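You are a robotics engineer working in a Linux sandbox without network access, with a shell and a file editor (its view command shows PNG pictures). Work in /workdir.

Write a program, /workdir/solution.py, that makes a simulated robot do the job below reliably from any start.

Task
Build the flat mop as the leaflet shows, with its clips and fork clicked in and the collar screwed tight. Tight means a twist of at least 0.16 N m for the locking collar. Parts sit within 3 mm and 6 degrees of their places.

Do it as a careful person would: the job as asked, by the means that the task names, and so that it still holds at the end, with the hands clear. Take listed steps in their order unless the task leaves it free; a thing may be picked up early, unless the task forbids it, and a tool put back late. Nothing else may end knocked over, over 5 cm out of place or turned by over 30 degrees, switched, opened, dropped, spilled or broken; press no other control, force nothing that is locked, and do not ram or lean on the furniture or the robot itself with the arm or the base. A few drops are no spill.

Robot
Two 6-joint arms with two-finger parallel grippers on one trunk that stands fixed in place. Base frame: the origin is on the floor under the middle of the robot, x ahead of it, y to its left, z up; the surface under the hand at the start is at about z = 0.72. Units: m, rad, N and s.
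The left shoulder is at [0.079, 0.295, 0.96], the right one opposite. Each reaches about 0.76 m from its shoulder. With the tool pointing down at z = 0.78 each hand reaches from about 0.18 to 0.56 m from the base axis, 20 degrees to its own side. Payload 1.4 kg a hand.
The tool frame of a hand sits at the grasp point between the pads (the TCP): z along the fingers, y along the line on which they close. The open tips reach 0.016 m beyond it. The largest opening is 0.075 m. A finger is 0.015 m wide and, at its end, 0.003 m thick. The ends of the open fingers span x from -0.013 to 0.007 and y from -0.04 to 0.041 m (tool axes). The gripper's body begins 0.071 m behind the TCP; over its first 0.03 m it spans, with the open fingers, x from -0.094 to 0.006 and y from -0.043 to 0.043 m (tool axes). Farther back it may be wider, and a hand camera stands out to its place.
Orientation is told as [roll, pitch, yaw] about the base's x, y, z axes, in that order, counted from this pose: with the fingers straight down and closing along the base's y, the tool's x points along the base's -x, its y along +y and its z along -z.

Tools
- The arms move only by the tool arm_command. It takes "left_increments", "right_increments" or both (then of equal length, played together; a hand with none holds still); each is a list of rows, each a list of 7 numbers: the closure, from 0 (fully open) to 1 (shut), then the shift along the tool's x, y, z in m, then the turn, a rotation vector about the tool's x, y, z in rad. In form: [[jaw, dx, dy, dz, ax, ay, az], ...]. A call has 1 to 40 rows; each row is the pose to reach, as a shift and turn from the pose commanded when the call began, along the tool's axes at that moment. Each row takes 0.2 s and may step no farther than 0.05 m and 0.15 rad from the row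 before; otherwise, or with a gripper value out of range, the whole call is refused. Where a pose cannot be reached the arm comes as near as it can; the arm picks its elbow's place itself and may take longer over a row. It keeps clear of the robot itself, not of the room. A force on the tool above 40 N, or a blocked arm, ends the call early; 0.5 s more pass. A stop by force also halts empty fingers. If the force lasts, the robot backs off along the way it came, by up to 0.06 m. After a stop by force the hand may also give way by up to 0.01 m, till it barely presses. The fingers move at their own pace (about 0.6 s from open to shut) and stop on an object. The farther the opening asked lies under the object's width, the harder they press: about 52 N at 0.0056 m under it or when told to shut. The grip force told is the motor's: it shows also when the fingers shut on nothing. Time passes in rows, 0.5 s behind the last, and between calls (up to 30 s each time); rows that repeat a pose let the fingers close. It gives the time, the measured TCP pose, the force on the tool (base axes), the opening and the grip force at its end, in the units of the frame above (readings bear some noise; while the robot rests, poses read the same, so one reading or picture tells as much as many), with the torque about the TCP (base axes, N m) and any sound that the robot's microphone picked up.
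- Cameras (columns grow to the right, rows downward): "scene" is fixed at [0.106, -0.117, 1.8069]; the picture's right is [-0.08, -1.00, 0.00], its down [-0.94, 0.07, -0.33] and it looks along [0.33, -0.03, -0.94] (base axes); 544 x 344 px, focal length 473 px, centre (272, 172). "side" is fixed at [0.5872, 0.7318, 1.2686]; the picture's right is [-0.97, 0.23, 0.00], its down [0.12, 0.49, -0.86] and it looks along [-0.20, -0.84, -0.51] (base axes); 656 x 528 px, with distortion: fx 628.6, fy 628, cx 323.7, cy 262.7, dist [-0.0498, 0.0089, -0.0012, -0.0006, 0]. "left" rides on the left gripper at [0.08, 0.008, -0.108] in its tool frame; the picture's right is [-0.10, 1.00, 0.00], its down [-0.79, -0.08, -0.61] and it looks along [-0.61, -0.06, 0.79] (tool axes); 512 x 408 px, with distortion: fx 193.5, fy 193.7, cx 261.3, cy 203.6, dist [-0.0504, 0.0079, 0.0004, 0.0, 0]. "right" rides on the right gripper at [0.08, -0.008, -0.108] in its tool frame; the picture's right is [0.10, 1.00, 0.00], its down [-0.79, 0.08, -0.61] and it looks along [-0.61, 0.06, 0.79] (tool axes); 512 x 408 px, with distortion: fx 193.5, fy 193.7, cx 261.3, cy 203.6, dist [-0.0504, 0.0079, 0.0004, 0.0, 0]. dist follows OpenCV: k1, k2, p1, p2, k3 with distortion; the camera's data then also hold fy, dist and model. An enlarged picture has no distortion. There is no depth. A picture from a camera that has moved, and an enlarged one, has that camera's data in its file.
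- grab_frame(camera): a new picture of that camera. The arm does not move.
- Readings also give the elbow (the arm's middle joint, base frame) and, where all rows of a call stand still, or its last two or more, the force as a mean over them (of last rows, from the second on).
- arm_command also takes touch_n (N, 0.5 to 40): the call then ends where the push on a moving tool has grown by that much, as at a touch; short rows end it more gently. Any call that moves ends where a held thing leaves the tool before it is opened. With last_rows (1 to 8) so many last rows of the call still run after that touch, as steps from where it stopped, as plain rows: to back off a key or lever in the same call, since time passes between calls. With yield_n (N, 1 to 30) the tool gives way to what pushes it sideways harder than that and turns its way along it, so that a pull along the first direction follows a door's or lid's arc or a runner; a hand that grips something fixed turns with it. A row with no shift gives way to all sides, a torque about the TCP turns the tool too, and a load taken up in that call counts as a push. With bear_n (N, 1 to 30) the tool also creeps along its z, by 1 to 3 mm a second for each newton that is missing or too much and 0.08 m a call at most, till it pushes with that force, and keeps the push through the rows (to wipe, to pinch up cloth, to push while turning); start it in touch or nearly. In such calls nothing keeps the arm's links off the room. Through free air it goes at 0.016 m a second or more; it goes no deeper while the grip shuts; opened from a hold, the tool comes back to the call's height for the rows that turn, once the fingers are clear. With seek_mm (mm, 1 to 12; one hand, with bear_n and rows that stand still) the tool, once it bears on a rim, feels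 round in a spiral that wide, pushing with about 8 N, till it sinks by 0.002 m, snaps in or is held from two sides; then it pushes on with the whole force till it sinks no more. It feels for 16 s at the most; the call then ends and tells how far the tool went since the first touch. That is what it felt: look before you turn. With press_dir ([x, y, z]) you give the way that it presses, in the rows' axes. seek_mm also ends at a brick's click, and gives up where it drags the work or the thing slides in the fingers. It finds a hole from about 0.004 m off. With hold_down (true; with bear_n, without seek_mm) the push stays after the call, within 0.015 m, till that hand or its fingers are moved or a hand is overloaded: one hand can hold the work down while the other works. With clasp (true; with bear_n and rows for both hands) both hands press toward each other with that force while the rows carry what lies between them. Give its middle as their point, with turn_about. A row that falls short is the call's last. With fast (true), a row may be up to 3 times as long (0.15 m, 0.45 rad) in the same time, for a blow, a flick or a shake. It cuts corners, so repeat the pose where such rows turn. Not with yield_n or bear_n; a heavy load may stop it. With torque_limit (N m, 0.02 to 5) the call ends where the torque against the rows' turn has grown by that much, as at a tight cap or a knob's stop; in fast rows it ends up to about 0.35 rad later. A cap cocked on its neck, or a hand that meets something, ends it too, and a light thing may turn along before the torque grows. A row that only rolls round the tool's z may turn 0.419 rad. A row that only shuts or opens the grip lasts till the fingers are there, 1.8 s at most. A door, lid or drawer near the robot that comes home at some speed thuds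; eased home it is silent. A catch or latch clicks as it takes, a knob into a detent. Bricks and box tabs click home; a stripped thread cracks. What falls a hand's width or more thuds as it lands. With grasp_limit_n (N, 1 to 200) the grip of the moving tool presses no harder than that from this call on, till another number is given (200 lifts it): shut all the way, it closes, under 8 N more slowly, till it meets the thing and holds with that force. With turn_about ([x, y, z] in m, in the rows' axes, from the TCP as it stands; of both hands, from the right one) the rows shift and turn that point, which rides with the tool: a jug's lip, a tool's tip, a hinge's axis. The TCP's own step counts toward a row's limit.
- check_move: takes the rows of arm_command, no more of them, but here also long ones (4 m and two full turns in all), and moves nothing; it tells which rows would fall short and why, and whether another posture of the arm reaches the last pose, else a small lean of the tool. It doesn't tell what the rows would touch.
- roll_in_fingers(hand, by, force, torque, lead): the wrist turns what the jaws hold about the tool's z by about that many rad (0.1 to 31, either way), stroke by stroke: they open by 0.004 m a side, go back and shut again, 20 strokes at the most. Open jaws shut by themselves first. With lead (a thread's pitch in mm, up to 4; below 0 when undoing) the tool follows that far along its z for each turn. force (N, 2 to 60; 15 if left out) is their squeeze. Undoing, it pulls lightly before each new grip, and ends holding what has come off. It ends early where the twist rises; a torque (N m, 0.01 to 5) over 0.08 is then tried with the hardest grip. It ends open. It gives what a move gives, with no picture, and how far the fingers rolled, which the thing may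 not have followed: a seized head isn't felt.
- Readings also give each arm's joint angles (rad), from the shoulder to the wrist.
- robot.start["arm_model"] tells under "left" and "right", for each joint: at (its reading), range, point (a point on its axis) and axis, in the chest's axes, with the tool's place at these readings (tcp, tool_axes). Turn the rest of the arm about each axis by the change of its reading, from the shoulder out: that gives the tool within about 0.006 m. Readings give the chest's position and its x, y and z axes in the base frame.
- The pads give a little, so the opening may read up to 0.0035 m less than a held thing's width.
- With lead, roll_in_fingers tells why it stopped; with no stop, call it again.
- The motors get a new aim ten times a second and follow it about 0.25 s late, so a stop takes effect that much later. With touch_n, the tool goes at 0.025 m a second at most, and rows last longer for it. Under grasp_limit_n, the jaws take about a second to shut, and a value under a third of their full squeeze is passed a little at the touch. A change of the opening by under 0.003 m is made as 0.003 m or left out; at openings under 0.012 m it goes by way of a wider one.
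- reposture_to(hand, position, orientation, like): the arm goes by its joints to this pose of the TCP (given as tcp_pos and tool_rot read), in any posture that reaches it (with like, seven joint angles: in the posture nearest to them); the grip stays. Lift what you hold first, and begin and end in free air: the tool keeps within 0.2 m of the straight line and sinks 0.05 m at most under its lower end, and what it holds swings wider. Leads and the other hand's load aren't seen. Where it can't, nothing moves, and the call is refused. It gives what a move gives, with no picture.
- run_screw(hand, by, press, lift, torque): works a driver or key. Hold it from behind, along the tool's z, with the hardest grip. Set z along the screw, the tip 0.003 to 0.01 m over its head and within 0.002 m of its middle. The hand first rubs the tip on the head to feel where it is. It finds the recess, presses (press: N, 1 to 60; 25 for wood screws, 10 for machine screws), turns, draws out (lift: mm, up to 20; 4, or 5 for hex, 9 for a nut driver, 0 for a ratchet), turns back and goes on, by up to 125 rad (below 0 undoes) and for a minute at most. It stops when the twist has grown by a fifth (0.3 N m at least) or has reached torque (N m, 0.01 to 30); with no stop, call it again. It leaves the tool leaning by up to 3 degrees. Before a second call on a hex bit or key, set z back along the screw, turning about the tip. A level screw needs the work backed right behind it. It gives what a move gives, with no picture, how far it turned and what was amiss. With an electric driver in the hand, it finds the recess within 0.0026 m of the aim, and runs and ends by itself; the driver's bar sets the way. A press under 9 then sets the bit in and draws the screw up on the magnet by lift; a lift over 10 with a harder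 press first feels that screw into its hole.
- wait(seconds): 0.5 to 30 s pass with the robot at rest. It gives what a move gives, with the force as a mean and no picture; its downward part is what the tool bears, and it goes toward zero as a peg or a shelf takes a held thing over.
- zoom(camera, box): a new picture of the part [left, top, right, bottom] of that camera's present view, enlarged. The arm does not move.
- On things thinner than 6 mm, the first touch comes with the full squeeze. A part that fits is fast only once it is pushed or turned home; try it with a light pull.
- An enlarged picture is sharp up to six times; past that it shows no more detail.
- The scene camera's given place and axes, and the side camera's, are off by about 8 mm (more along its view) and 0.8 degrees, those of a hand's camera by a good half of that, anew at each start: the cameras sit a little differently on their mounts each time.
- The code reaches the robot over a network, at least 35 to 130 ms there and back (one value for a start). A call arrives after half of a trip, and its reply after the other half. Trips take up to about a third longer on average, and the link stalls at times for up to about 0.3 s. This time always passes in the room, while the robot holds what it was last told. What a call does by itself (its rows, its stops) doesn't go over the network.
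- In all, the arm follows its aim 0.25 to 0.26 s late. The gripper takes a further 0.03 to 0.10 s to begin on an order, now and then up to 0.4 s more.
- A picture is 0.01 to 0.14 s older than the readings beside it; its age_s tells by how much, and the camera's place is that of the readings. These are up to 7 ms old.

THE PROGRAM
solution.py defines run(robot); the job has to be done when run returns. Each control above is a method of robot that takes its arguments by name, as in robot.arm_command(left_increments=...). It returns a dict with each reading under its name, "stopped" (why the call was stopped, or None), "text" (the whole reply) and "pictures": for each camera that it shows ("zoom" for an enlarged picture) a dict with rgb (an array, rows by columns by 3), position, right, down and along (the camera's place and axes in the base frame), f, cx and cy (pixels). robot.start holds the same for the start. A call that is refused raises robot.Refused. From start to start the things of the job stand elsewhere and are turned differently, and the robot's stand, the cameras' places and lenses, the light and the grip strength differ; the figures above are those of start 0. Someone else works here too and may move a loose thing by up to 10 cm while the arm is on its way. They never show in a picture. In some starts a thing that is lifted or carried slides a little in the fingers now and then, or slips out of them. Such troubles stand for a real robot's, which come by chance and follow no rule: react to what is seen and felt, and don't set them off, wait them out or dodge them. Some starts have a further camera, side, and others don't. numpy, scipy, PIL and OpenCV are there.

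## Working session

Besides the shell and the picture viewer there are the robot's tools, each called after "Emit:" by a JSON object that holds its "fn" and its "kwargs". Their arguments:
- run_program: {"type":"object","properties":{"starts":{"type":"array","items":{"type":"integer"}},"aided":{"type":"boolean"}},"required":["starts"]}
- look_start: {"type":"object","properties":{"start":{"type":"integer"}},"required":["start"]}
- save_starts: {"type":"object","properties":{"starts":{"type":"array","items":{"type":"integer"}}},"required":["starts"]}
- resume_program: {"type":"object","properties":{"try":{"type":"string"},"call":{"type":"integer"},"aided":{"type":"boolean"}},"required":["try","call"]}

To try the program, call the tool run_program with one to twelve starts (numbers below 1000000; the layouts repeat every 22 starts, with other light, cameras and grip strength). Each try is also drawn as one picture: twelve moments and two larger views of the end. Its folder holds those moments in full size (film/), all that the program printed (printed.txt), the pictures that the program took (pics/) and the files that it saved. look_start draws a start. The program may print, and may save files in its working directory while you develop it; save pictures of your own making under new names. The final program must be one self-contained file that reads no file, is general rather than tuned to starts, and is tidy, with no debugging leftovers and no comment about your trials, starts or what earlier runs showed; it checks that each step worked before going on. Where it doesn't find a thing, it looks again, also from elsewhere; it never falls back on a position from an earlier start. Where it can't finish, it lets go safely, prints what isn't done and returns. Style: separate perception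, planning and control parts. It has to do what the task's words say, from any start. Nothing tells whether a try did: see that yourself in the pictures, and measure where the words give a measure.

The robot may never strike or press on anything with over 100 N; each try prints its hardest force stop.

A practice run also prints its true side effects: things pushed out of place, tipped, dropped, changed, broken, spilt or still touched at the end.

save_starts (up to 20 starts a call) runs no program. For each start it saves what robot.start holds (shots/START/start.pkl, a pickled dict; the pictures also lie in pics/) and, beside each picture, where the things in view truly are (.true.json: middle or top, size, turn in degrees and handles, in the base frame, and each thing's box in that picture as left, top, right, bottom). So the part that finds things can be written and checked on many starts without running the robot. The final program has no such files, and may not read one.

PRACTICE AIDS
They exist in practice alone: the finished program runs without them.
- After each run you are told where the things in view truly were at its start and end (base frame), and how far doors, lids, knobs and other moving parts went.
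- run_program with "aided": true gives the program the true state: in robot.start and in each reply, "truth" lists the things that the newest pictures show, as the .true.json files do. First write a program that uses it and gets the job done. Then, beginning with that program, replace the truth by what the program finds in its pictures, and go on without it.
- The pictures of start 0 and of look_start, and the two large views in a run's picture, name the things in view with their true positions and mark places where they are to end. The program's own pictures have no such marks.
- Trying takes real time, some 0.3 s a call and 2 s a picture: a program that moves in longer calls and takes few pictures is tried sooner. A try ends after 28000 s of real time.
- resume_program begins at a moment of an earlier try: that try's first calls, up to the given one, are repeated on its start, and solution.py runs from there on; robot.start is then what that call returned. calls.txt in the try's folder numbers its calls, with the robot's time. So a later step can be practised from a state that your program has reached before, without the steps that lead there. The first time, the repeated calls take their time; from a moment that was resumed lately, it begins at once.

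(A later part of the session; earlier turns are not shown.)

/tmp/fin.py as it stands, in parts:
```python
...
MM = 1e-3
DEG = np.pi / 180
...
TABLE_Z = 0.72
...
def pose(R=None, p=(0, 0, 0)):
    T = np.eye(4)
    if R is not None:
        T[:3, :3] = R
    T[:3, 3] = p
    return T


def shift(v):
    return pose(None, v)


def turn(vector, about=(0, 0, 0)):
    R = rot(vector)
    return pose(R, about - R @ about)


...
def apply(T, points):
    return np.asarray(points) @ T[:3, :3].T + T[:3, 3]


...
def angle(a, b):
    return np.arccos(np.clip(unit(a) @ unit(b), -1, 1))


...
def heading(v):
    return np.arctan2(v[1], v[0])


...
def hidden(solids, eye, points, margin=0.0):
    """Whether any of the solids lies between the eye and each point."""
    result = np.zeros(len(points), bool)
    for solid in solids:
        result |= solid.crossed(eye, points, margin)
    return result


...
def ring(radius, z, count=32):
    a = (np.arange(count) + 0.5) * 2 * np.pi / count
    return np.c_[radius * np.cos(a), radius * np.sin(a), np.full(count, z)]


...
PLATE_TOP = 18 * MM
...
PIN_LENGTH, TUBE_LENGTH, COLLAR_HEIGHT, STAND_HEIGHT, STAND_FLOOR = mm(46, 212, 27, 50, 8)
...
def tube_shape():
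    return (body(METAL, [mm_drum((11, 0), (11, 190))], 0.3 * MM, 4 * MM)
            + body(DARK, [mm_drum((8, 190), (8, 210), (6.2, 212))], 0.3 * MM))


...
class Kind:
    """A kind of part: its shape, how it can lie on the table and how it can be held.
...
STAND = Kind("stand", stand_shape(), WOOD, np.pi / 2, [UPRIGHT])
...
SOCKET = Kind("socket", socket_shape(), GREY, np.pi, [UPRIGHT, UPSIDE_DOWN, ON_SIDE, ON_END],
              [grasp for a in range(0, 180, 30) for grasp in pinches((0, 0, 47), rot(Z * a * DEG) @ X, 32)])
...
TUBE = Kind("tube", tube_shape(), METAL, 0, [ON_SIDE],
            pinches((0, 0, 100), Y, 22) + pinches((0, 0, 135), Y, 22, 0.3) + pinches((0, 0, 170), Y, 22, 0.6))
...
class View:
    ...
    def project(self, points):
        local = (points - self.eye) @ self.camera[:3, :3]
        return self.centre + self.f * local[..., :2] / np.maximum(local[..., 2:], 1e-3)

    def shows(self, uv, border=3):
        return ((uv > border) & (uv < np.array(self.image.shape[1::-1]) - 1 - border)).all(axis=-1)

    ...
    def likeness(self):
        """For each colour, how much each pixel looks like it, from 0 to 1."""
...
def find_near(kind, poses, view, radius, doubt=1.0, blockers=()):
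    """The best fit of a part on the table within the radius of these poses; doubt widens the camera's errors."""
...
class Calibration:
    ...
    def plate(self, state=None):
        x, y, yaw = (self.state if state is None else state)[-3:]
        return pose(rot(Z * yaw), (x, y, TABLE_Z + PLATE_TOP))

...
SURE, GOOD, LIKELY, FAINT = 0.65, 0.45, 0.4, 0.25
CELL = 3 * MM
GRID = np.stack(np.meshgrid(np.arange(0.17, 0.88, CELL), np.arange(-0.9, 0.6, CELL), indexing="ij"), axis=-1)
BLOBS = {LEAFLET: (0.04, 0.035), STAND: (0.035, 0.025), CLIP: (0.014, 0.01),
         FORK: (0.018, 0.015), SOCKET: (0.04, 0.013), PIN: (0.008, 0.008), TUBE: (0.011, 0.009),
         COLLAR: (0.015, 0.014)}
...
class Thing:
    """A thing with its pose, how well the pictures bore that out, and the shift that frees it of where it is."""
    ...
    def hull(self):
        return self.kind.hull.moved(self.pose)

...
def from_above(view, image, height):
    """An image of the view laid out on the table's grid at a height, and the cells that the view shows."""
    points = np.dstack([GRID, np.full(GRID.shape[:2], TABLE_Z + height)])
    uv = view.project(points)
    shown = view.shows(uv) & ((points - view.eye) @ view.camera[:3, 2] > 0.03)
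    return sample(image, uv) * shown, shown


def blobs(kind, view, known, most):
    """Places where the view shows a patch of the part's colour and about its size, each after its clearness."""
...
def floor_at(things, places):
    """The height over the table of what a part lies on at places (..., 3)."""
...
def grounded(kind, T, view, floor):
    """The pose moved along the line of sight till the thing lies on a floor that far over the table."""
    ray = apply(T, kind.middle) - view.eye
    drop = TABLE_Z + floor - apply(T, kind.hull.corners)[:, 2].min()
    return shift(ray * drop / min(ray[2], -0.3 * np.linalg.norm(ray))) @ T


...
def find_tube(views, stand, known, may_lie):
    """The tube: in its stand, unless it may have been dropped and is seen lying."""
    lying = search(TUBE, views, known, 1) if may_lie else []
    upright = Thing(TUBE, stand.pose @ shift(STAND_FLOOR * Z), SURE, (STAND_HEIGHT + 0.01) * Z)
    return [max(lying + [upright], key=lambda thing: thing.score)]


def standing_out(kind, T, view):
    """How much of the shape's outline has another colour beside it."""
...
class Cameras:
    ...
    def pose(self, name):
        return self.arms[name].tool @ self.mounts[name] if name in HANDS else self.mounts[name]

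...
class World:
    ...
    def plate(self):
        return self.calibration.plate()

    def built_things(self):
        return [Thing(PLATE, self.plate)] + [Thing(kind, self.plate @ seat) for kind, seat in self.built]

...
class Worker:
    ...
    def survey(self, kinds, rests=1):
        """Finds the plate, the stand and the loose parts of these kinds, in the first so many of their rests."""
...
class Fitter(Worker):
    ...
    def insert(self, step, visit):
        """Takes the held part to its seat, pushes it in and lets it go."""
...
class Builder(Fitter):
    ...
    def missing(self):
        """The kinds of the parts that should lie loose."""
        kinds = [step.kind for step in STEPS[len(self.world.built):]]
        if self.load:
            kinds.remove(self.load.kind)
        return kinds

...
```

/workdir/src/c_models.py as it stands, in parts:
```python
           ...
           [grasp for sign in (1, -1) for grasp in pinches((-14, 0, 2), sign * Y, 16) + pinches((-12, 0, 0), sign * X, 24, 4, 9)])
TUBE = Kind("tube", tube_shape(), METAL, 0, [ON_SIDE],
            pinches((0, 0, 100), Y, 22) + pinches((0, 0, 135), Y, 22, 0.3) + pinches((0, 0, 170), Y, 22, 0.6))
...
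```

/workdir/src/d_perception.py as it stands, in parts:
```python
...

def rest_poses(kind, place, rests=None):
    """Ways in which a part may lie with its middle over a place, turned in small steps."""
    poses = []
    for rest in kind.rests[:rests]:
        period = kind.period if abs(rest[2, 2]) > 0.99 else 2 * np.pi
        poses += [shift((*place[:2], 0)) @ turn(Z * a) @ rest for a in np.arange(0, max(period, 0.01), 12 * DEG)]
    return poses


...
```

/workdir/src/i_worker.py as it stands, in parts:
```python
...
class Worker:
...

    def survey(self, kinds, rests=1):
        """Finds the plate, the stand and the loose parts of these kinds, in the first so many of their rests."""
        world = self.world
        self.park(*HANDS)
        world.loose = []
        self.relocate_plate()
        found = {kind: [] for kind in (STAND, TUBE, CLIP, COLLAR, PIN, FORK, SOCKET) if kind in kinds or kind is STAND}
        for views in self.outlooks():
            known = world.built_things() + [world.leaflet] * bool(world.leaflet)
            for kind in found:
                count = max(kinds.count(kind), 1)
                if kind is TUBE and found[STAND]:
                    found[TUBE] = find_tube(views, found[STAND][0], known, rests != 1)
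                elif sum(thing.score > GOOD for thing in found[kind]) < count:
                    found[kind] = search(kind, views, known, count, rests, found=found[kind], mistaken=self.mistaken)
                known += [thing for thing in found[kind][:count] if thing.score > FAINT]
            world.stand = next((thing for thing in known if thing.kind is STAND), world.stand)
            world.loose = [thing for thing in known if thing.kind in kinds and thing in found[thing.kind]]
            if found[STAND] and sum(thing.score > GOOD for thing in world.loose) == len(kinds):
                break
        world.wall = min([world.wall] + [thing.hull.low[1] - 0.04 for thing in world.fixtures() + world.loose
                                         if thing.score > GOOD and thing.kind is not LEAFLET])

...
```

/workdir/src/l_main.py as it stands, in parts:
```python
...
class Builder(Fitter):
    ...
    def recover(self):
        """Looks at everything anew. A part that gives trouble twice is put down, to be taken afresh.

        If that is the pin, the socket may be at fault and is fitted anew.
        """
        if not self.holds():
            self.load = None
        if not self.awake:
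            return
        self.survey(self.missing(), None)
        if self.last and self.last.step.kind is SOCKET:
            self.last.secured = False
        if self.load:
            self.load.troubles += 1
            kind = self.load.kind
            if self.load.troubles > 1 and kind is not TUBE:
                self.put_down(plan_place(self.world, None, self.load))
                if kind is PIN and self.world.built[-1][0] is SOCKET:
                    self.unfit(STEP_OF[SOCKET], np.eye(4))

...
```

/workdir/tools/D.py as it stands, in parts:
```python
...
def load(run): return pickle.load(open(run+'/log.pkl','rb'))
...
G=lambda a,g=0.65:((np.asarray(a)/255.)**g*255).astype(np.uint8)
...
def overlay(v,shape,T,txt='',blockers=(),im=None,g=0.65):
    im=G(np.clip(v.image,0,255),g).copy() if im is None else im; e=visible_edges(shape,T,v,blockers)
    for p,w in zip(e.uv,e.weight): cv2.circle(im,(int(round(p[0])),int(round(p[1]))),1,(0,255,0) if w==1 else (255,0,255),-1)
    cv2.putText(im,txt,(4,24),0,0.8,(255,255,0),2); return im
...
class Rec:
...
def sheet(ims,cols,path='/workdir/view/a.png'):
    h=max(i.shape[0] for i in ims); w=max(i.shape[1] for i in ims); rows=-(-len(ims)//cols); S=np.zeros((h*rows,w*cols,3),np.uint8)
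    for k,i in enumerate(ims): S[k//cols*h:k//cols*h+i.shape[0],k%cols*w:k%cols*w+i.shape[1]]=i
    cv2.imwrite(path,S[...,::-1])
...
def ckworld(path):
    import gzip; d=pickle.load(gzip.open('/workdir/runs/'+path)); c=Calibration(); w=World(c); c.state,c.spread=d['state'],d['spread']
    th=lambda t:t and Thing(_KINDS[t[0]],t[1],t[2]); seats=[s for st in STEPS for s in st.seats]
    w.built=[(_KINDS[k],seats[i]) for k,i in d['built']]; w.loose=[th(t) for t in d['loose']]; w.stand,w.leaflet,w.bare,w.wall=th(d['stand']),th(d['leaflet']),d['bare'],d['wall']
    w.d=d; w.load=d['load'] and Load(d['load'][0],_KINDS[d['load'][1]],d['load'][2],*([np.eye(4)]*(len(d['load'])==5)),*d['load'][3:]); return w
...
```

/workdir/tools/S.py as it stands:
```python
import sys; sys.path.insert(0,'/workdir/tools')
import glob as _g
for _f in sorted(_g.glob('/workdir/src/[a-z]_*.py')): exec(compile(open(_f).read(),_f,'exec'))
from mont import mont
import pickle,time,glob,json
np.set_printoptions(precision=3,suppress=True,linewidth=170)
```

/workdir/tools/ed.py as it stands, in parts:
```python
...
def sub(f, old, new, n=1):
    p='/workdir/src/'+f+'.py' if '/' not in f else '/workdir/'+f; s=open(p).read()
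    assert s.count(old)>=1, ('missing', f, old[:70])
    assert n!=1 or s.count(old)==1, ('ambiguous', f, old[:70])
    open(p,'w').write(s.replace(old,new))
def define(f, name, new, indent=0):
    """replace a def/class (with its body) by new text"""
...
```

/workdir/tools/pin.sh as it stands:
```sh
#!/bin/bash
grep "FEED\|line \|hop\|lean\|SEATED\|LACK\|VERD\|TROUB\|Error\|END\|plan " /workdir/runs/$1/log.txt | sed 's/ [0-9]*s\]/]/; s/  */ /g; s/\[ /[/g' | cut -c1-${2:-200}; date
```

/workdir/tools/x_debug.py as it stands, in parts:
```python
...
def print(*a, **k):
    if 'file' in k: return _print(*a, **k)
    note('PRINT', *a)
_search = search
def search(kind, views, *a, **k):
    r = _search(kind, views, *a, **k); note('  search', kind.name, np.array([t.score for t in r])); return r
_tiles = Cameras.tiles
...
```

```bash
cd /workdir; for s in 29 30 33; do grep "found tube\|search tube" runs/049_start$s/log.txt | sed 's/ [0-9]*s\]/]/' | sed -n '2,7p' | cut -c1-150; ls runs/049_start$s/rec | grep tiles | tr '\n' ' '; echo; done; for s in 32 34; do grep "found socket\|search socket\|TROUBLE" runs/049_start$s/log.txt | sed 's/ [0-9]*s\]/]/' | tail -32 | head -14 | cut -c1-150; ls runs/049_start$s/rec | grep tiles | tr '\n' ' '; echo; done
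cat > /tmp/v.py <<'F'
from D import *
ims=[]
for s,n,p in ((29,513,(0.332,-0.144,0.743)),(30,None,None),(33,None,None),(32,None,None),(34,None,None)):
    fs=sorted(glob.glob(f'/workdir/runs/049_start{s}/rec/*_tiles.pkl'))
    rs=[f for f in fs if pickle.load(open(f,'rb'))['name']=='scene']
    r=Rec(rs[-1])
    ims+= [G(r.views[k].rgb) for k in (2,3)]
sheet(ims,3)
F
tools/py /tmp/v.py
```

```text
[245]   search tube [0.51 0.17 0.15 0.13 0.06]
[245]   found tube 0.650 [ 0.58 -0.22  0.83] err [ 0.2 -0.3  0.7] true [0.575, -0.222, 0.834] yaw -80.0 tilt 0
[304]   search tube [0.54 0.18 0.15 0.05]
[304]   found tube 0.650 [ 0.58 -0.22  0.83] err [1.1 1.7 0.9] true [0.575, -0.222, 0.834] yaw -80.0 tilt 0
[411]   search tube [0.48 0.15 0.14 0.05]
[411]   found tube 0.650 [ 0.58 -0.22  0.83] err [ 2.2 -1.3  0.7] true [0.575, -0.222, 0.834] yaw -80.0 tilt 0
020_tiles.pkl 053_tiles.pkl 061_tiles.pkl 244_tiles.pkl 303_tiles.pkl 410_tiles.pkl 514_tiles.pkl 534_tiles.pkl 552_tiles.pkl 572_tiles.pkl 592_tiles.pkl 610_tiles.pkl 630_tiles.pkl 647_tiles.pkl 664_tiles.pkl 
[80]   search tube [0.16 0.12 0.11]
[80]   found tube 0.650 [ 0.45 -0.36  0.83] err [2.  1.3 0.2] true [0.444, -0.36, 0.834] yaw -91.0 tilt 0
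[105]   search tube [0.14 0.12 0.11 0.05]
[105]   found tube 0.650 [ 0.45 -0.36  0.83] err [2.3 1.4 0.2] true [0.444, -0.36, 0.834] yaw -91.0 tilt 0
[169]   search tube [0.14 0.12 0.12 0.05]
[177]   search tube [0.27 0.23 0.17 0.16]
020_tiles.pkl 052_tiles.pkl 079_tiles.pkl 104_tiles.pkl 168_tiles.pkl 176_tiles.pkl 318_tiles.pkl 501_tiles.pkl 518_tiles.pkl 535_tiles.pkl 552_tiles.pkl 571_tiles.pkl 588_tiles.pkl 607_tiles.pkl 624_tiles.pkl 641_tiles.pkl 
[80]   search tube [0.15 0.11 0.08 0.07]
[80]   found tube 0.650 [ 0.53 -0.39  0.83] err [-1.4  1.   0.9] true [0.532, -0.391, 0.834] yaw -70.0 tilt 0
[136]   search tube [0.19 0.15 0.14 0.09]
[136]   found tube 0.650 [ 0.53 -0.39  0.83] err [-2.8  0.4  0.6] true [0.532, -0.391, 0.834] yaw -70.0 tilt 0
[165]   search tube [0.16 0.13 0.12 0.09]
[165]   found tube 0.650 [ 0.53 -0.39  0.83] err [-3.2  1.9  0.4] true [0.532, -0.391, 0.834] yaw -70.0 tilt 0
020_tiles.pkl 052_tiles.pkl 079_tiles.pkl 135_tiles.pkl 164_tiles.pkl 183_tiles.pkl 299_tiles.pkl 307_tiles.pkl 315_tiles.pkl 365_tiles.pkl 373_tiles.pkl 381_tiles.pkl 528_tiles.pkl 574_tiles.pkl 706_tiles.pkl 723_tiles.pkl 740_tiles.pkl 757_tiles.pkl 774_tiles.pkl 791_tiles.pkl 808_tiles.pkl 825_tiles.pkl 842_tiles.pkl 
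[214]   found socket 0.674 [ 0.45 -0.32  0.76] err [-8.4 -3.   0. ] true [0.457, -0.32, 0.759] yaw 105.0 tilt 0
[286] TROUBLE dropped on purpose
[300]   search socket [0.67 0.48]
[300]   found socket 0.672 [ 0.45 -0.32  0.76] err [-8.7 -2.4  0.1] true [0.457, -0.32, 0.759] yaw 105.0 tilt 0
[351] TROUBLE dropped on purpose
[367]   search socket [0.76]
[367]   found socket 0.761 [ 0.48 -0.29  0.74] err [-6.8 -2.8  0.1] true [0.487, -0.29, 0.736] yaw 29.0 tilt 90
[369] TROUBLE no hand can take the socket
[382]   search socket [0.76]
[382]   found socket 0.758 [ 0.48 -0.29  0.74] err [-7.5 -3.1  0.1] true [0.487, -0.29, 0.736] yaw 29.0 tilt 90
[384] TROUBLE no hand can take the socket
[397]   search socket [0.74]
[397]   found socket 0.736 [ 0.48 -0.29  0.74] err [-7.  -2.   0.1] true [0.487, -0.29, 0.736] yaw 29.0 tilt 90
[399] TROUBLE no hand can take the socket
020_tiles.pkl 052_tiles.pkl 060_tiles.pkl 213_tiles.pkl 299_tiles.pkl 366_tiles.pkl 381_tiles.pkl 396_tiles.pkl 411_tiles.pkl 427_tiles.pkl 442_tiles.pkl 457_tiles.pkl 475_tiles.pkl 490_tiles.pkl 
[503]   search socket [0.31 0.27 0.18 0.17]
[511]   search socket [0.31 0.28 0.27 0.2  0.17]
[519]   search socket [0.34 0.31 0.27 0.2  0.17]
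[521]   search socket [0.34 0.31 0.27 0.26 0.2  0.18 0.17]
[523]   search socket [0.36 0.34 0.27 0.26 0.2  0.18 0.17 0.08]
[526]   search socket [0.36 0.34 0.29 0.26 0.21 0.2  0.18 0.17 0.08]
[528]   search socket [0.36 0.34 0.29 0.26 0.21 0.2  0.18 0.17 0.1  0.08]
[531]   search socket [0.57 0.36 0.34 0.26 0.21 0.2  0.18 0.17 0.15 0.1  0.08]
[531]   found socket 0.567 [ 0.42 -0.01  0.75] err [-8.5  5.8 10. ] true [0.43, -0.013, 0.744] yaw -95.0 tilt 71
[535] TROUBLE the socket is not where it was
[548]   search socket [0.31 0.19 0.19 0.17]
[556]   search socket [0.31 0.3  0.22 0.2  0.19 0.17]
[564]   search socket [0.38 0.31 0.2  0.19 0.17]
[566]   search socket [0.38 0.31 0.27 0.23 0.21 0.2  0.19 0.17]
020_tiles.pkl 053_tiles.pkl 061_tiles.pkl 090_tiles.pkl 098_tiles.pkl 186_tiles.pkl 194_tiles.pkl 367_tiles.pkl 399_tiles.pkl 420_tiles.pkl 445_tiles.pkl 462_tiles.pkl 479_tiles.pkl 487_tiles.pkl 502_tiles.pkl 510_tiles.pkl 518_tiles.pkl 547_tiles.pkl 555_tiles.pkl 563_tiles.pkl 593_tiles.pkl 601_tiles.pkl 609_tiles.pkl 
```

View /workdir/view/a.png

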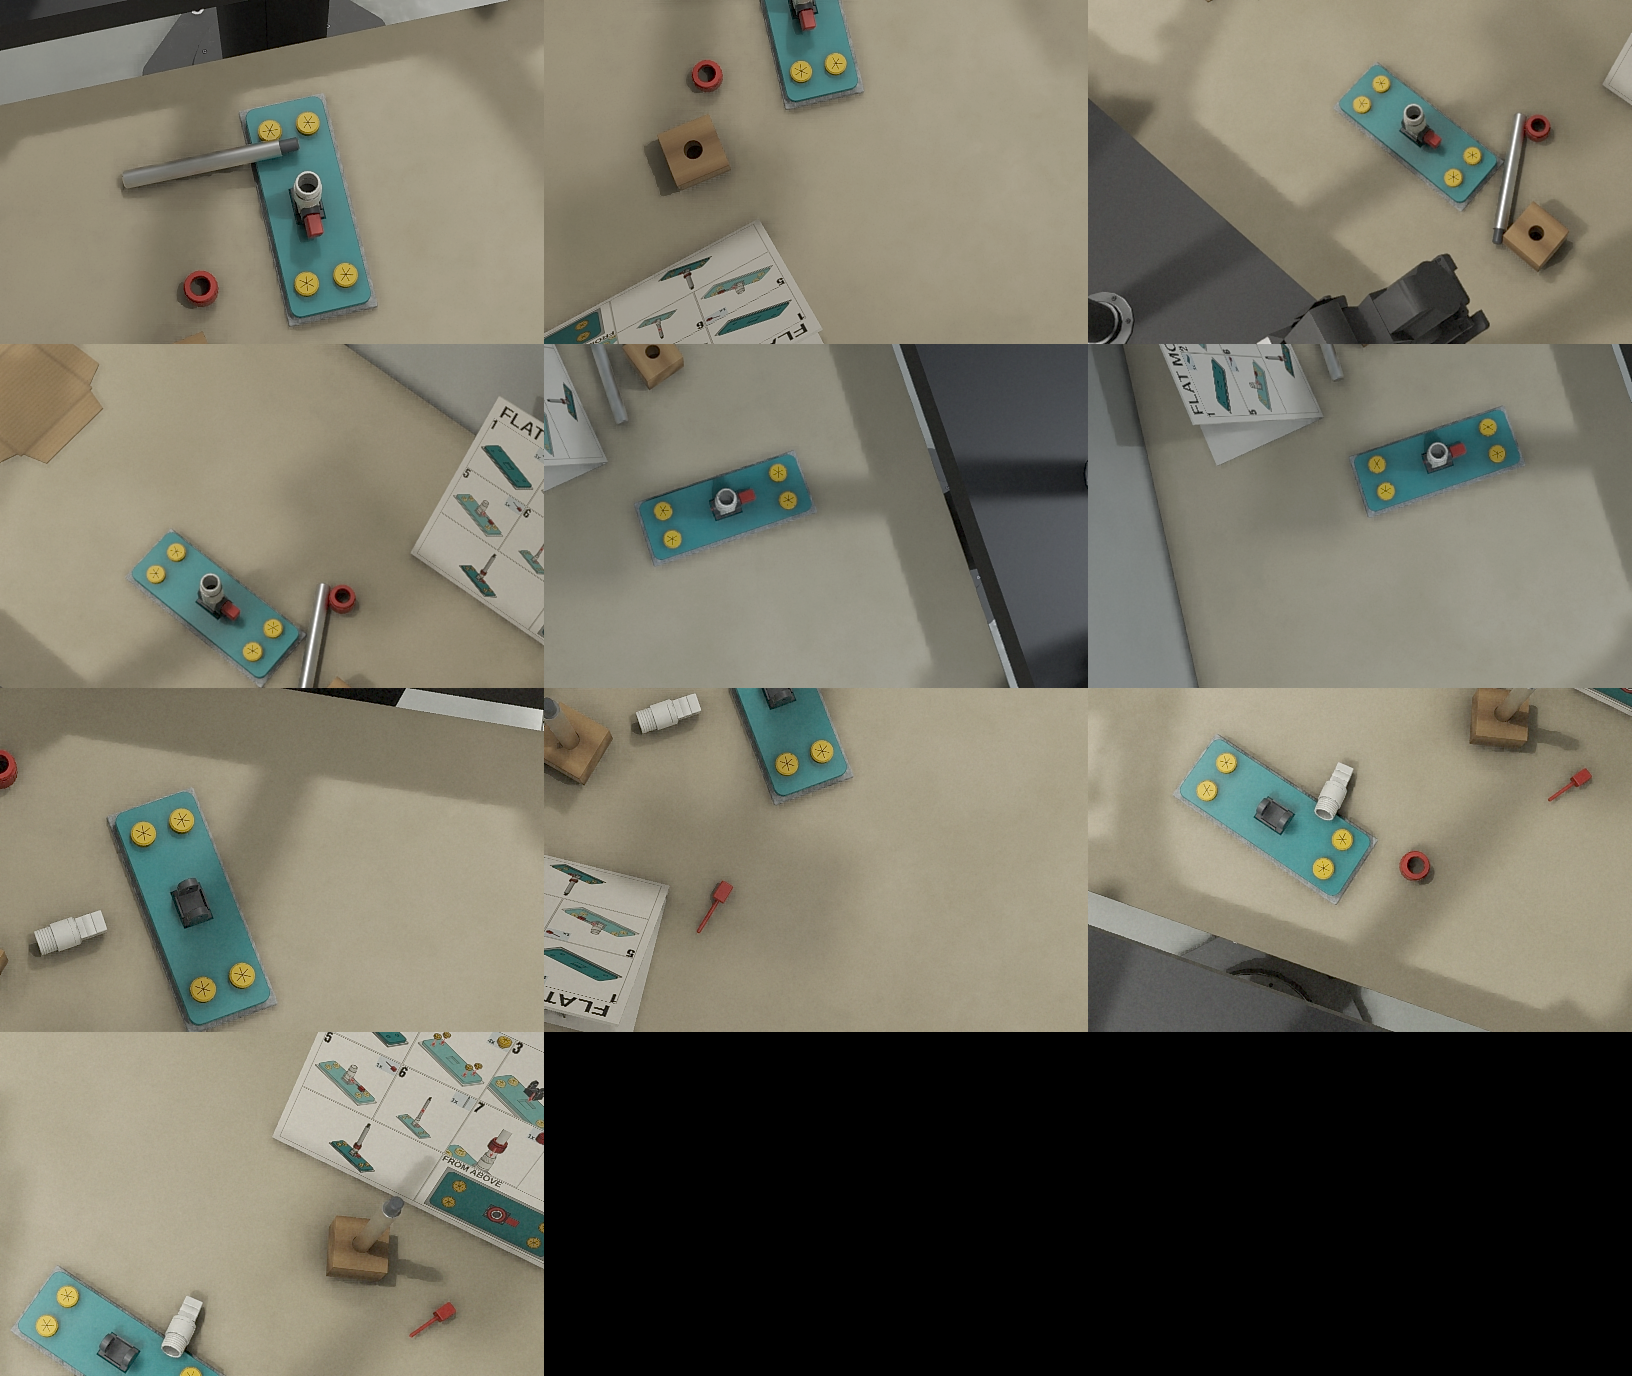

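```bash
cd /workdir; cp -r src src_bak_049; cat tools/ed.py; cat tools/S.py | head -20; cat > /tmp/e.py <<'F'
import sys; sys.path.insert(0,'/workdir/tools')
from ed import *
sub('c_models','TUBE = Kind("tube", tube_shape(), METAL, 0,','TUBE = Kind("tube", tube_shape(), DARK, 0,')
define('d_perception','rest_poses','''def rest_poses(kind, place, rests=None):
    """Ways in which a part may lie with its middle, or the tube with its knob, over a place, turned in small steps."""
    poses, (step, off) = [], (4 * DEG, -0.095) if kind is TUBE else (12 * DEG, 0)
    for rest in kind.rests[:rests]:
        period = kind.period if abs(rest[2, 2]) > 0.99 else 2 * np.pi
        poses += [shift((*place[:2], 0)) @ turn(Z * a) @ rest @ shift(off * Z) for a in np.arange(0, max(period, 0.01), step)]
    return poses
''',0)
F
python /tmp/e.py; grep -n "def rest_poses" -A9 src/d_perception.py
```

```text
import re
def sub(f, old, new, n=1):
    p='/workdir/src/'+f+'.py' if '/' not in f else '/workdir/'+f; s=open(p).read()
    assert s.count(old)>=1, ('missing', f, old[:70])
    assert n!=1 or s.count(old)==1, ('ambiguous', f, old[:70])
    open(p,'w').write(s.replace(old,new))
def define(f, name, new, indent=0):
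    """replace a def/class (with its body) by new text"""
    p='/workdir/src/'+f+'.py' if '/' not in f else '/workdir/'+f; L=open(p).read().split('\n'); pre=' '*indent
    idx=[i for i,l in enumerate(L) if re.match(pre+r'(def|class) '+name+r'\b',l)]
    assert len(idx)==1,(f,name,idx)
    i=idx[0]; j=i+1
    while j<len(L) and (not L[j].strip() or L[j].startswith(pre+' ')): j+=1
    while not L[j-1].strip(): j-=1
    if not new.strip():
        while j<len(L) and not L[j].strip(): j+=1
        L[i:j]=[]
    else: L[i:j]=new.strip('\n').split('\n')
    open(p,'w').write('\n'.join(L))
import sys; sys.path.insert(0,'/workdir/tools')
import glob as _g
for _f in sorted(_g.glob('/workdir/src/[a-z]_*.py')): exec(compile(open(_f).read(),_f,'exec'))
from mont import mont
import pickle,time,glob,json
np.set_printoptions(precision=3,suppress=True,linewidth=170)
264:def rest_poses(kind, place, rests=None):
265-    """Ways in which a part may lie with its middle, or the tube with its knob, over a place, turned in small steps."""
266-    poses, (step, off) = [], (4 * DEG, -0.095) if kind is TUBE else (12 * DEG, 0)
267-    for rest in kind.rests[:rests]:
268-        period = kind.period if abs(rest[2, 2]) > 0.99 else 2 * np.pi
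269-        poses += [shift((*place[:2], 0)) @ turn(Z * a) @ rest @ shift(off * Z) for a in np.arange(0, max(period, 0.01), step)]
270-    return poses
271-
272-
273-def find_near(kind, poses, view, radius, doubt=1.0, blockers=()):
```

```bash
cd /workdir; cat > /tmp/e.py <<'F'
import sys; sys.path.insert(0,'/workdir/tools')
from ed import *
sub('e_search','''def search(kind, views''','''def let_down(kind, T, things):
    """The pose in which a part comes to lie that is let down as in T, perhaps partly on the plate."""
    tips = np.vstack([0 * Z, ring(2 * DEG, 0, 12)])
    for _ in range(20):
        poses = np.array([turn(tip, apply(T, kind.middle)) @ T for tip in tips])
        points = kind.cloud @ poses[:, :3, :3].transpose(0, 2, 1) + poses[:, None, :3, 3]
        rise = (TABLE_Z + floor_at(things, points) - points[..., 2]).max(axis=1) + 0.1 * MM * tips.any(axis=1)
        T = shift(rise.min() * Z) @ poses[rise.argmin()]
        if not rise.argmin():
            break
    return T


def credit(thing, mistaken):
    """A find counts less where one has proved mistaken before."""
    return 0.6 ** sum(old.kind is thing.kind and np.linalg.norm(old.middle - thing.middle) < 0.02 for old in mistaken)


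def search(kind, views''')
define('e_search','search','''def search(kind, views, known, most, fallen=False, doubt=3.0, found=(), mistaken=()):
    """The things of a kind that the views show apart from the known ones, with those found before; clearest first.

    Things that may have fallen are looked for in all their rests, and leaning on the plate.
    """
    found, blockers = list(found), [solid for thing in known for solid in thing.solids]
    places = [(*blob, view) for view in views for blob in blobs(kind, view, known, most + 2)]
    for _, place, view in sorted(places, key=lambda item: -item[0])[:3 * most + 6]:
        sure = [thing for thing in found if thing.score > SURE]
        if len(sure) >= most:
            break
        if any(np.linalg.norm((thing.middle - place)[:2]) < 0.035 for thing in sure):
            continue
        radius = 0.01 + 0.45 * BLOBS[kind][1] + kind.radius / 4
        floor = floor_at(known, place)
        poses = [shift(floor * Z) @ T for T in rest_poses(kind, place, None if fallen else 1)]
        fit = find_near(kind, poses, view, radius, doubt, blockers)
        if fallen and fit.score < SURE:
            pairs = [(T, let_down(kind, T, known)) for T in poses]
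            leaning = [low for T, low in pairs if angle(T[2, :3], low[2, :3]) > 3 * DEG]
            other = find_near(kind, leaning, view, radius, 10, blockers) if leaning else fit
            fit, floor = (other, 0) if other.score > fit.score + 0.05 else (fit, floor)
        new = Thing(kind, grounded(kind, fit.pose, view, floor), fit.score * standing_out(kind, fit.pose, view))
        new.score *= credit(new, mistaken)
        same = [thing for thing in found if np.linalg.norm((thing.middle - new.middle)[:2]) < max(0.027, kind.radius)]
        if all(new.score > thing.score for thing in same):
            found = [thing for thing in found if thing not in same] + [new]
    return sorted(found, key=lambda thing: -thing.score)
''')
define('e_search','find_tube','''def find_tube(views, stand, known, found, mistaken):
    """The tube hardly shows from above and is taken to be in its stand. Once it is missed there, it is looked for lying."""
    upright = Thing(TUBE, stand.pose @ shift(STAND_FLOOR * Z), SURE, (STAND_HEIGHT + 0.01) * Z)
    lying = [thing for thing in found if thing.pose[2, 2] < 0.9]
    if credit(upright, mistaken) < 1:
        upright.score /= 2
        lying = search(TUBE, views, known + [upright], 1, True, found=lying, mistaken=mistaken)
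    return sorted(lying + [upright], key=lambda thing: -thing.score)
''')
sub('i_worker','''    def survey(self, kinds, rests=1):
        """Finds the plate, the stand and the loose parts of these kinds, in the first so many of their rests."""''','''    def survey(self, kinds, fallen=False):
        """Finds the plate, the stand and the loose parts of these kinds, which may have fallen."""''')
sub('i_worker','find_tube(views, found[STAND][0], known, rests != 1)','find_tube(views, found[STAND][0], known, found[TUBE], self.mistaken)')
sub('i_worker','search(kind, views, known, count, rests, found=','search(kind, views, known, count, fallen and kind is not STAND, found=')
sub('l_main','self.survey(self.missing(), None)','self.survey(self.missing(), fallen=True)')
F
python /tmp/e.py; cat > /tmp/v.py <<'F'
from D import *
ims=[]
for s,n,ck,kind,p in ((29,514,515,TUBE,(0.332,-0.144,0.743)),(30,501,502,TUBE,None),(33,706,707,TUBE,None),(34,399,None,SOCKET,(0.43,-0.013,0.744)),(32,366,367,SOCKET,None)):
    r=Rec(f'/workdir/runs/049_start{s}/rec/{n:03d}_tiles.pkl')
    cks=sorted(glob.glob(f'/workdir/runs/049_start{s}/ck_*.pkl')); ck=[c for c in cks if int(c[-7:-4])>=n][0]
    w=ckworld(ck.split('runs/')[1])
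    known=w.built_things()+[w.leaflet,w.stand]
    t=time.time()
    f=search(kind,r.views,known,1,True)
    print(s,r.name,'%.1fs'%(time.time()-t),[(round(x.score,2),x.middle,round(np.degrees(np.arccos(x.pose[2,2])))) for x in f[:3]])
    v=max(r.views,key=lambda v:v.shows(v.project(apply(f[0].pose,kind.hull.corners))).mean())
    ims.append(overlay(v,kind.shape,f[0].pose,'%d %.2f'%(s,f[0].score)))
sheet(ims,3)
F
tools/py /tmp/v.py; for s in 30 33; do grep "found tube" runs/049_start$s/log.txt | tail -1; done
```

```text
29 scene 8.5s [(np.float64(0.6), array([ 0.468, -0.594,  0.731]), 90), (np.float64(0.44), array([ 0.62 , -0.594,  0.731]), 90), (np.float64(0.34), array([0.133, 0.018, 0.731]), 90)]
30 scene 6.1s [(np.float64(0.58), array([ 0.479, -0.738,  0.731]), 90), (np.float64(0.29), array([ 0.68 , -0.738,  0.732]), 90), (np.float64(0.28), array([ 0.099, -0.257,  0.731]), 90)]
33 scene 0.9s [(np.float64(0.69), array([ 0.611, -0.406,  0.731]), 90)]
34 scene 1.8s [(np.float64(0.76), array([ 0.426, -0.016,  0.754]), 91), (np.float64(0.28), array([ 0.664, -0.443,  0.759]), 179)]
32 scene 0.9s [(np.float64(0.76), array([ 0.48 , -0.293,  0.736]), 89)]
[642 231s]   found tube 0.650 [ 0.44 -0.36  0.84] err [-52.1 -93.6 105.3] true [0.493, -0.269, 0.731] yaw -61.0 tilt 90
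[843 239s]   found tube 0.650 [ 0.53 -0.39  0.83] err [-85.1  18.1 103.3] true [0.615, -0.408, 0.731] yaw 3.0 tilt 90
```

View /workdir/view/a.png

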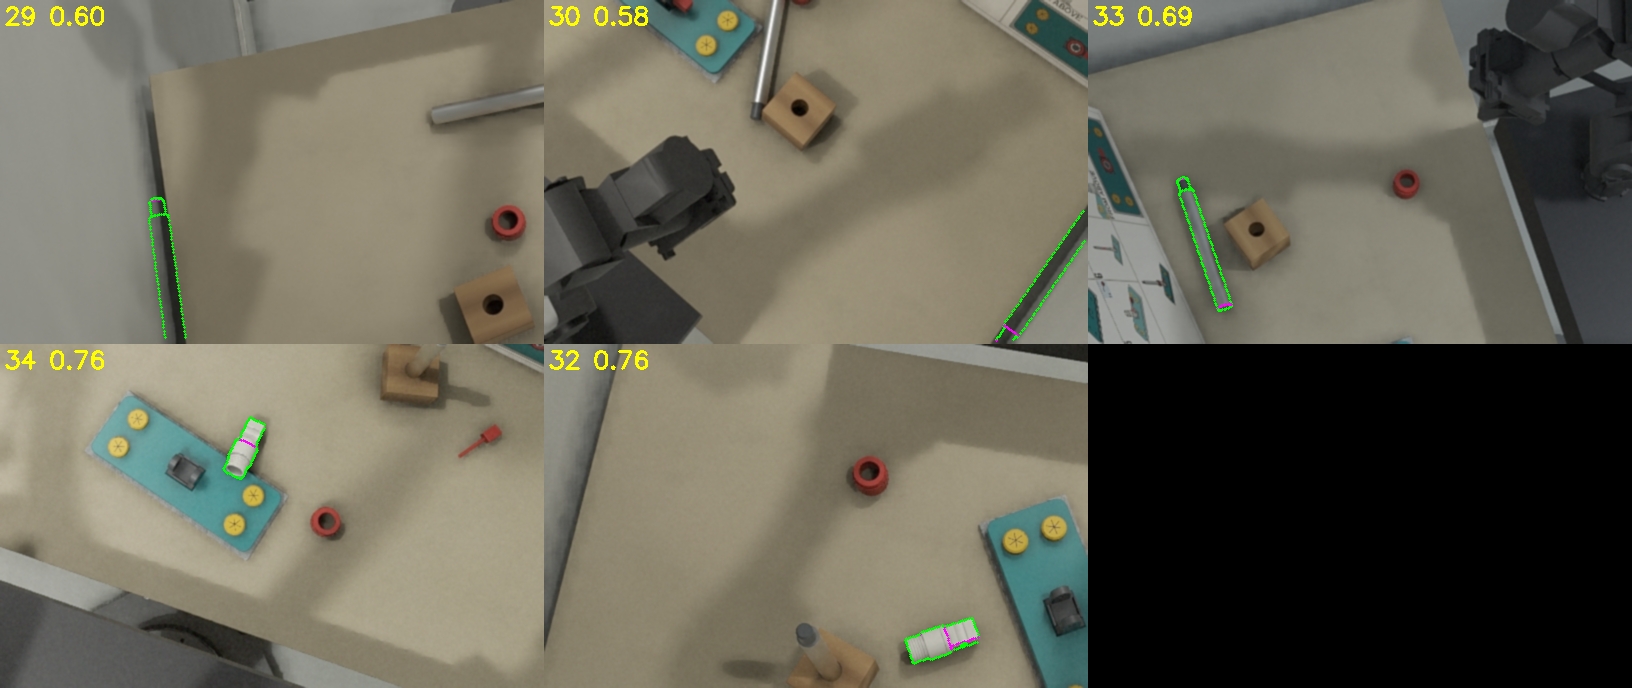

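```bash
cd /workdir; cat > /tmp/v.py <<'F'
from D import *
ims=[]
for s,n,kind,p in ((29,514,TUBE,(0.332,-0.144,0.743)),(30,501,TUBE,None),(33,706,TUBE,None)):
    r=Rec(f'/workdir/runs/049_start{s}/rec/{n:03d}_tiles.pkl')
    cks=sorted(glob.glob(f'/workdir/runs/049_start{s}/ck_*.pkl')); ck=[c for c in cks if int(c[-7:-4])>=n][0]
    w=ckworld(ck.split('runs/')[1])
    known=w.built_things()+[w.leaflet,w.stand]
    print(s,w.wall)
    for i,v in enumerate(r.views): print('  ',i,[(round(float(a),2),tuple(np.round(b[:2],2).tolist())) for a,b in blobs(kind,v,known,6)])
    v=r.views[2 if s!=33 else 0]
    ims+=[G(v.rgb)]+[np.repeat((v.likeness[c]*255).astype(np.uint8)[...,None],3,2) for c in (DARK,GREY)]
sheet(ims,3)
F
tools/py /tmp/v.py
```

```text
29 -0.5759999999999997
   0 [(0.5, (0.34, -0.59)), (0.49, (0.41, -0.59)), (0.48, (0.39, -0.59)), (0.46, (0.27, -0.59)), (0.41, (0.2, -0.2)), (0.4, (0.5, -0.6))]
   1 [(0.47, (0.41, -0.59)), (0.47, (0.38, -0.59)), (0.47, (0.7, -0.59)), (0.46, (0.74, -0.59)), (0.44, (0.53, -0.6)), (0.44, (0.6, -0.6))]
   2 [(0.48, (0.2, -0.19)), (0.47, (0.2, 0.09)), (0.34, (0.19, 0.01)), (0.33, (0.2, 0.03)), (0.29, (0.17, 0.0)), (0.29, (0.19, -0.04))]
   3 []
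   4 [(0.47, (0.19, 0.09)), (0.34, (0.19, 0.03))]
   5 []
30 -0.7349999999999999
   0 [(0.49, (0.48, -0.74)), (0.47, (0.44, -0.74)), (0.47, (0.42, -0.74)), (0.47, (0.52, -0.74)), (0.46, (0.4, -0.74)), (0.44, (0.17, -0.18))]
   1 [(0.47, (0.58, -0.74)), (0.47, (0.65, -0.74)), (0.47, (0.6, -0.74)), (0.47, (0.62, -0.74)), (0.47, (0.55, -0.74)), (0.45, (0.71, -0.74))]
   2 [(0.43, (0.17, -0.19))]
   3 []
   4 []
   5 []
33 -0.7439999999999999
   0 [(0.64, (0.62, -0.5)), (0.48, (0.48, -0.73)), (0.47, (0.43, -0.73)), (0.46, (0.63, -0.73)), (0.46, (0.39, -0.73)), (0.45, (0.58, -0.73))]
   1 [(0.65, (0.62, -0.5)), (0.39, (0.65, -0.73)), (0.39, (0.67, -0.73)), (0.36, (0.59, -0.73))]
   2 [(0.13, (0.62, -0.43)), (0.13, (0.61, -0.31))]
   3 [(0.22, (0.61, -0.34))]
   4 []
   5 []
```

View /workdir/view/a.png

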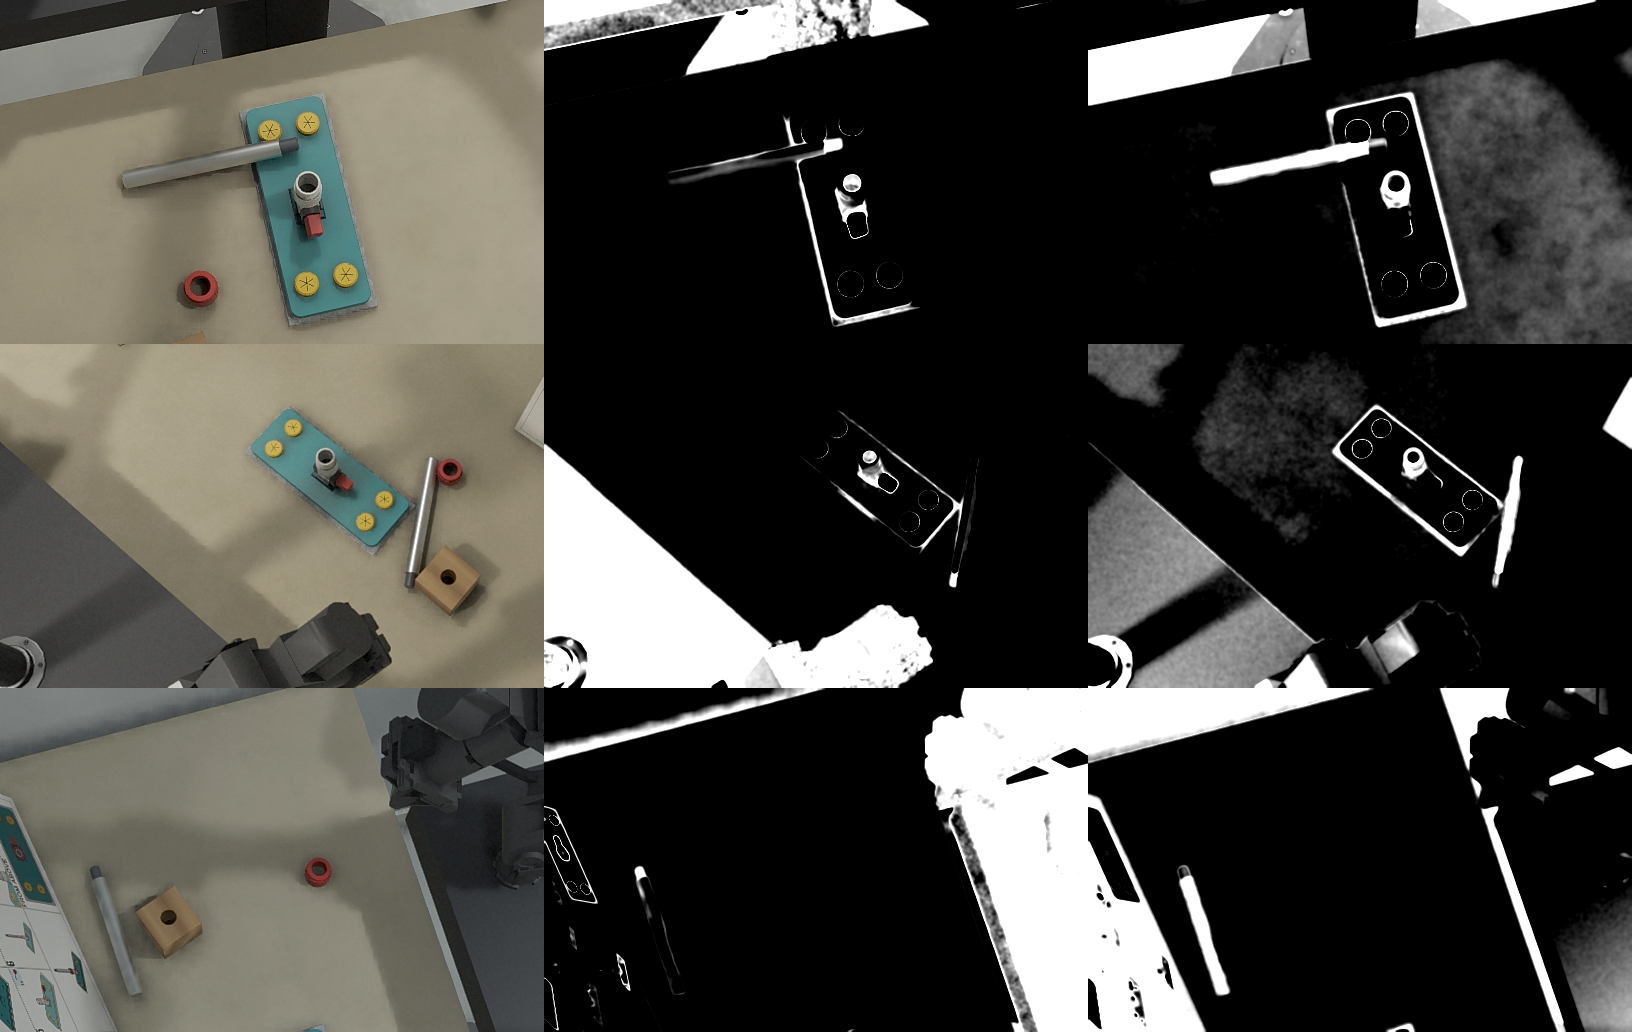

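```bash
cd /workdir; cat > /tmp/e.py <<'F'
import sys; sys.path.insert(0,'/workdir/tools')
from ed import *
define('e_search','blobs','''def blobs(kind, view, known, most, fallen=False):
    """Places where the view shows a patch of the part's colour and about its size, each after its clearness.

    The tube's patch is its knob, which is told from dark lines by having nothing dark around it.
    """
    found, blockers = [], view.blockers + [solid for thing in known for solid in thing.solids]
    height, size = BLOBS[kind]
    for floor in (0, STAND_HEIGHT, PLATE_TOP)[:2 + fallen]:
        like, shown = from_above(view, view.likeness[kind.colour], floor + height)
        inner, outer, seen = (cv2.GaussianBlur(image, (0, 0), share * size / CELL)
                              for image, share in ((like, 0.5), (like, 1.6), (shown.astype(np.float32), 1.6)))
        if kind is TUBE:
            outer = np.maximum(outer, 0.8 * cv2.dilate(inner, cv2.circle(np.zeros((17, 17), np.uint8), (8, 8), 8, 1)))
        response = (inner - outer / np.maximum(seen, 0.3)) * shown
        peaks = (response > 0.12) & (response == cv2.dilate(response, np.ones((2 * int(1.5 * size / CELL) + 1,) * 2)))
        places = np.c_[GRID[peaks], np.full(peaks.sum(), TABLE_Z + floor + height)]
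        free = ~hidden(blockers, view.eye, places, 6 * MM * (kind is not TUBE))
        free &= np.abs(floor_at(known, places) - floor) < (PLATE_TOP if fallen else STAND_HEIGHT) / 2
        found += zip(response[peaks][free], places[free])
    return sorted(found, key=lambda blob: -blob[0])[:most]
''')
sub('e_search','blobs(kind, view, known, most + 2)]','blobs(kind, view, known, most + 2, fallen)]')
F
python /tmp/e.py; cat > /tmp/v.py <<'F'
from D import *
ims=[]
for s,n,ck,kind,p in ((29,514,515,TUBE,(0.332,-0.144,0.743)),(30,501,502,TUBE,None),(33,706,707,TUBE,None),(34,399,None,SOCKET,(0.43,-0.013,0.744)),(32,366,367,SOCKET,None)):
    r=Rec(f'/workdir/runs/049_start{s}/rec/{n:03d}_tiles.pkl')
    cks=sorted(glob.glob(f'/workdir/runs/049_start{s}/ck_*.pkl')); ck=[c for c in cks if int(c[-7:-4])>=n][0]
    w=ckworld(ck.split('runs/')[1])
    known=w.built_things()+[w.leaflet,w.stand]
    t=time.time()
    f=search(kind,r.views,known,1,True)
    print(s,r.name,'%.1fs'%(time.time()-t),[(round(float(x.score),2),x.middle,round(np.degrees(np.arccos(x.pose[2,2])))) for x in f[:3]])
    v=max(r.views,key=lambda v:v.shows(v.project(apply(f[0].pose,kind.hull.corners))).mean())
    ims.append(overlay(v,kind.shape,f[0].pose,'%d %.2f'%(s,f[0].score)))
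    if s==34:
        for T in rest_poses(SOCKET,np.array(p))[30:90:5]: print(np.round(np.degrees([heading(T[:3,2]),np.arccos(let_down(SOCKET,T,known)[2,2])])),end='')
r=Rec(sorted(glob.glob('/workdir/runs/049_start34/rec/*_thing.pkl'))[-1]); ims.append(overlay(r.view,SOCKET.shape,r.result)); print(r.truth)
sheet(ims,3)
F
tools/py /tmp/v.py
```

```text
29 scene 1.1s [(0.86, array([ 0.336, -0.146,  0.749]), 90)]
30 scene 3.6s [(0.74, array([ 0.493, -0.268,  0.732]), 90)]
33 scene 1.0s [(0.69, array([ 0.611, -0.406,  0.731]), 90)]
34 scene 2.0s [(0.76, array([ 0.426, -0.016,  0.754]), 91), (0.28, array([ 0.664, -0.443,  0.759]), 179)]
[-90.  90.][-30. 103.][ 30. 102.][90. 90.][150.  77.][-150.   75.][  0. 104.][60. 90.][120.  75.][-180.   77.][-120.   90.][-60. 102.]32 scene 1.1s [(0.76, array([ 0.48 , -0.293,  0.736]), 89)]
err [ 249.5 -413.6   -8.2] true [0.43, -0.013, 0.744] yaw -95.0 tilt 71
```

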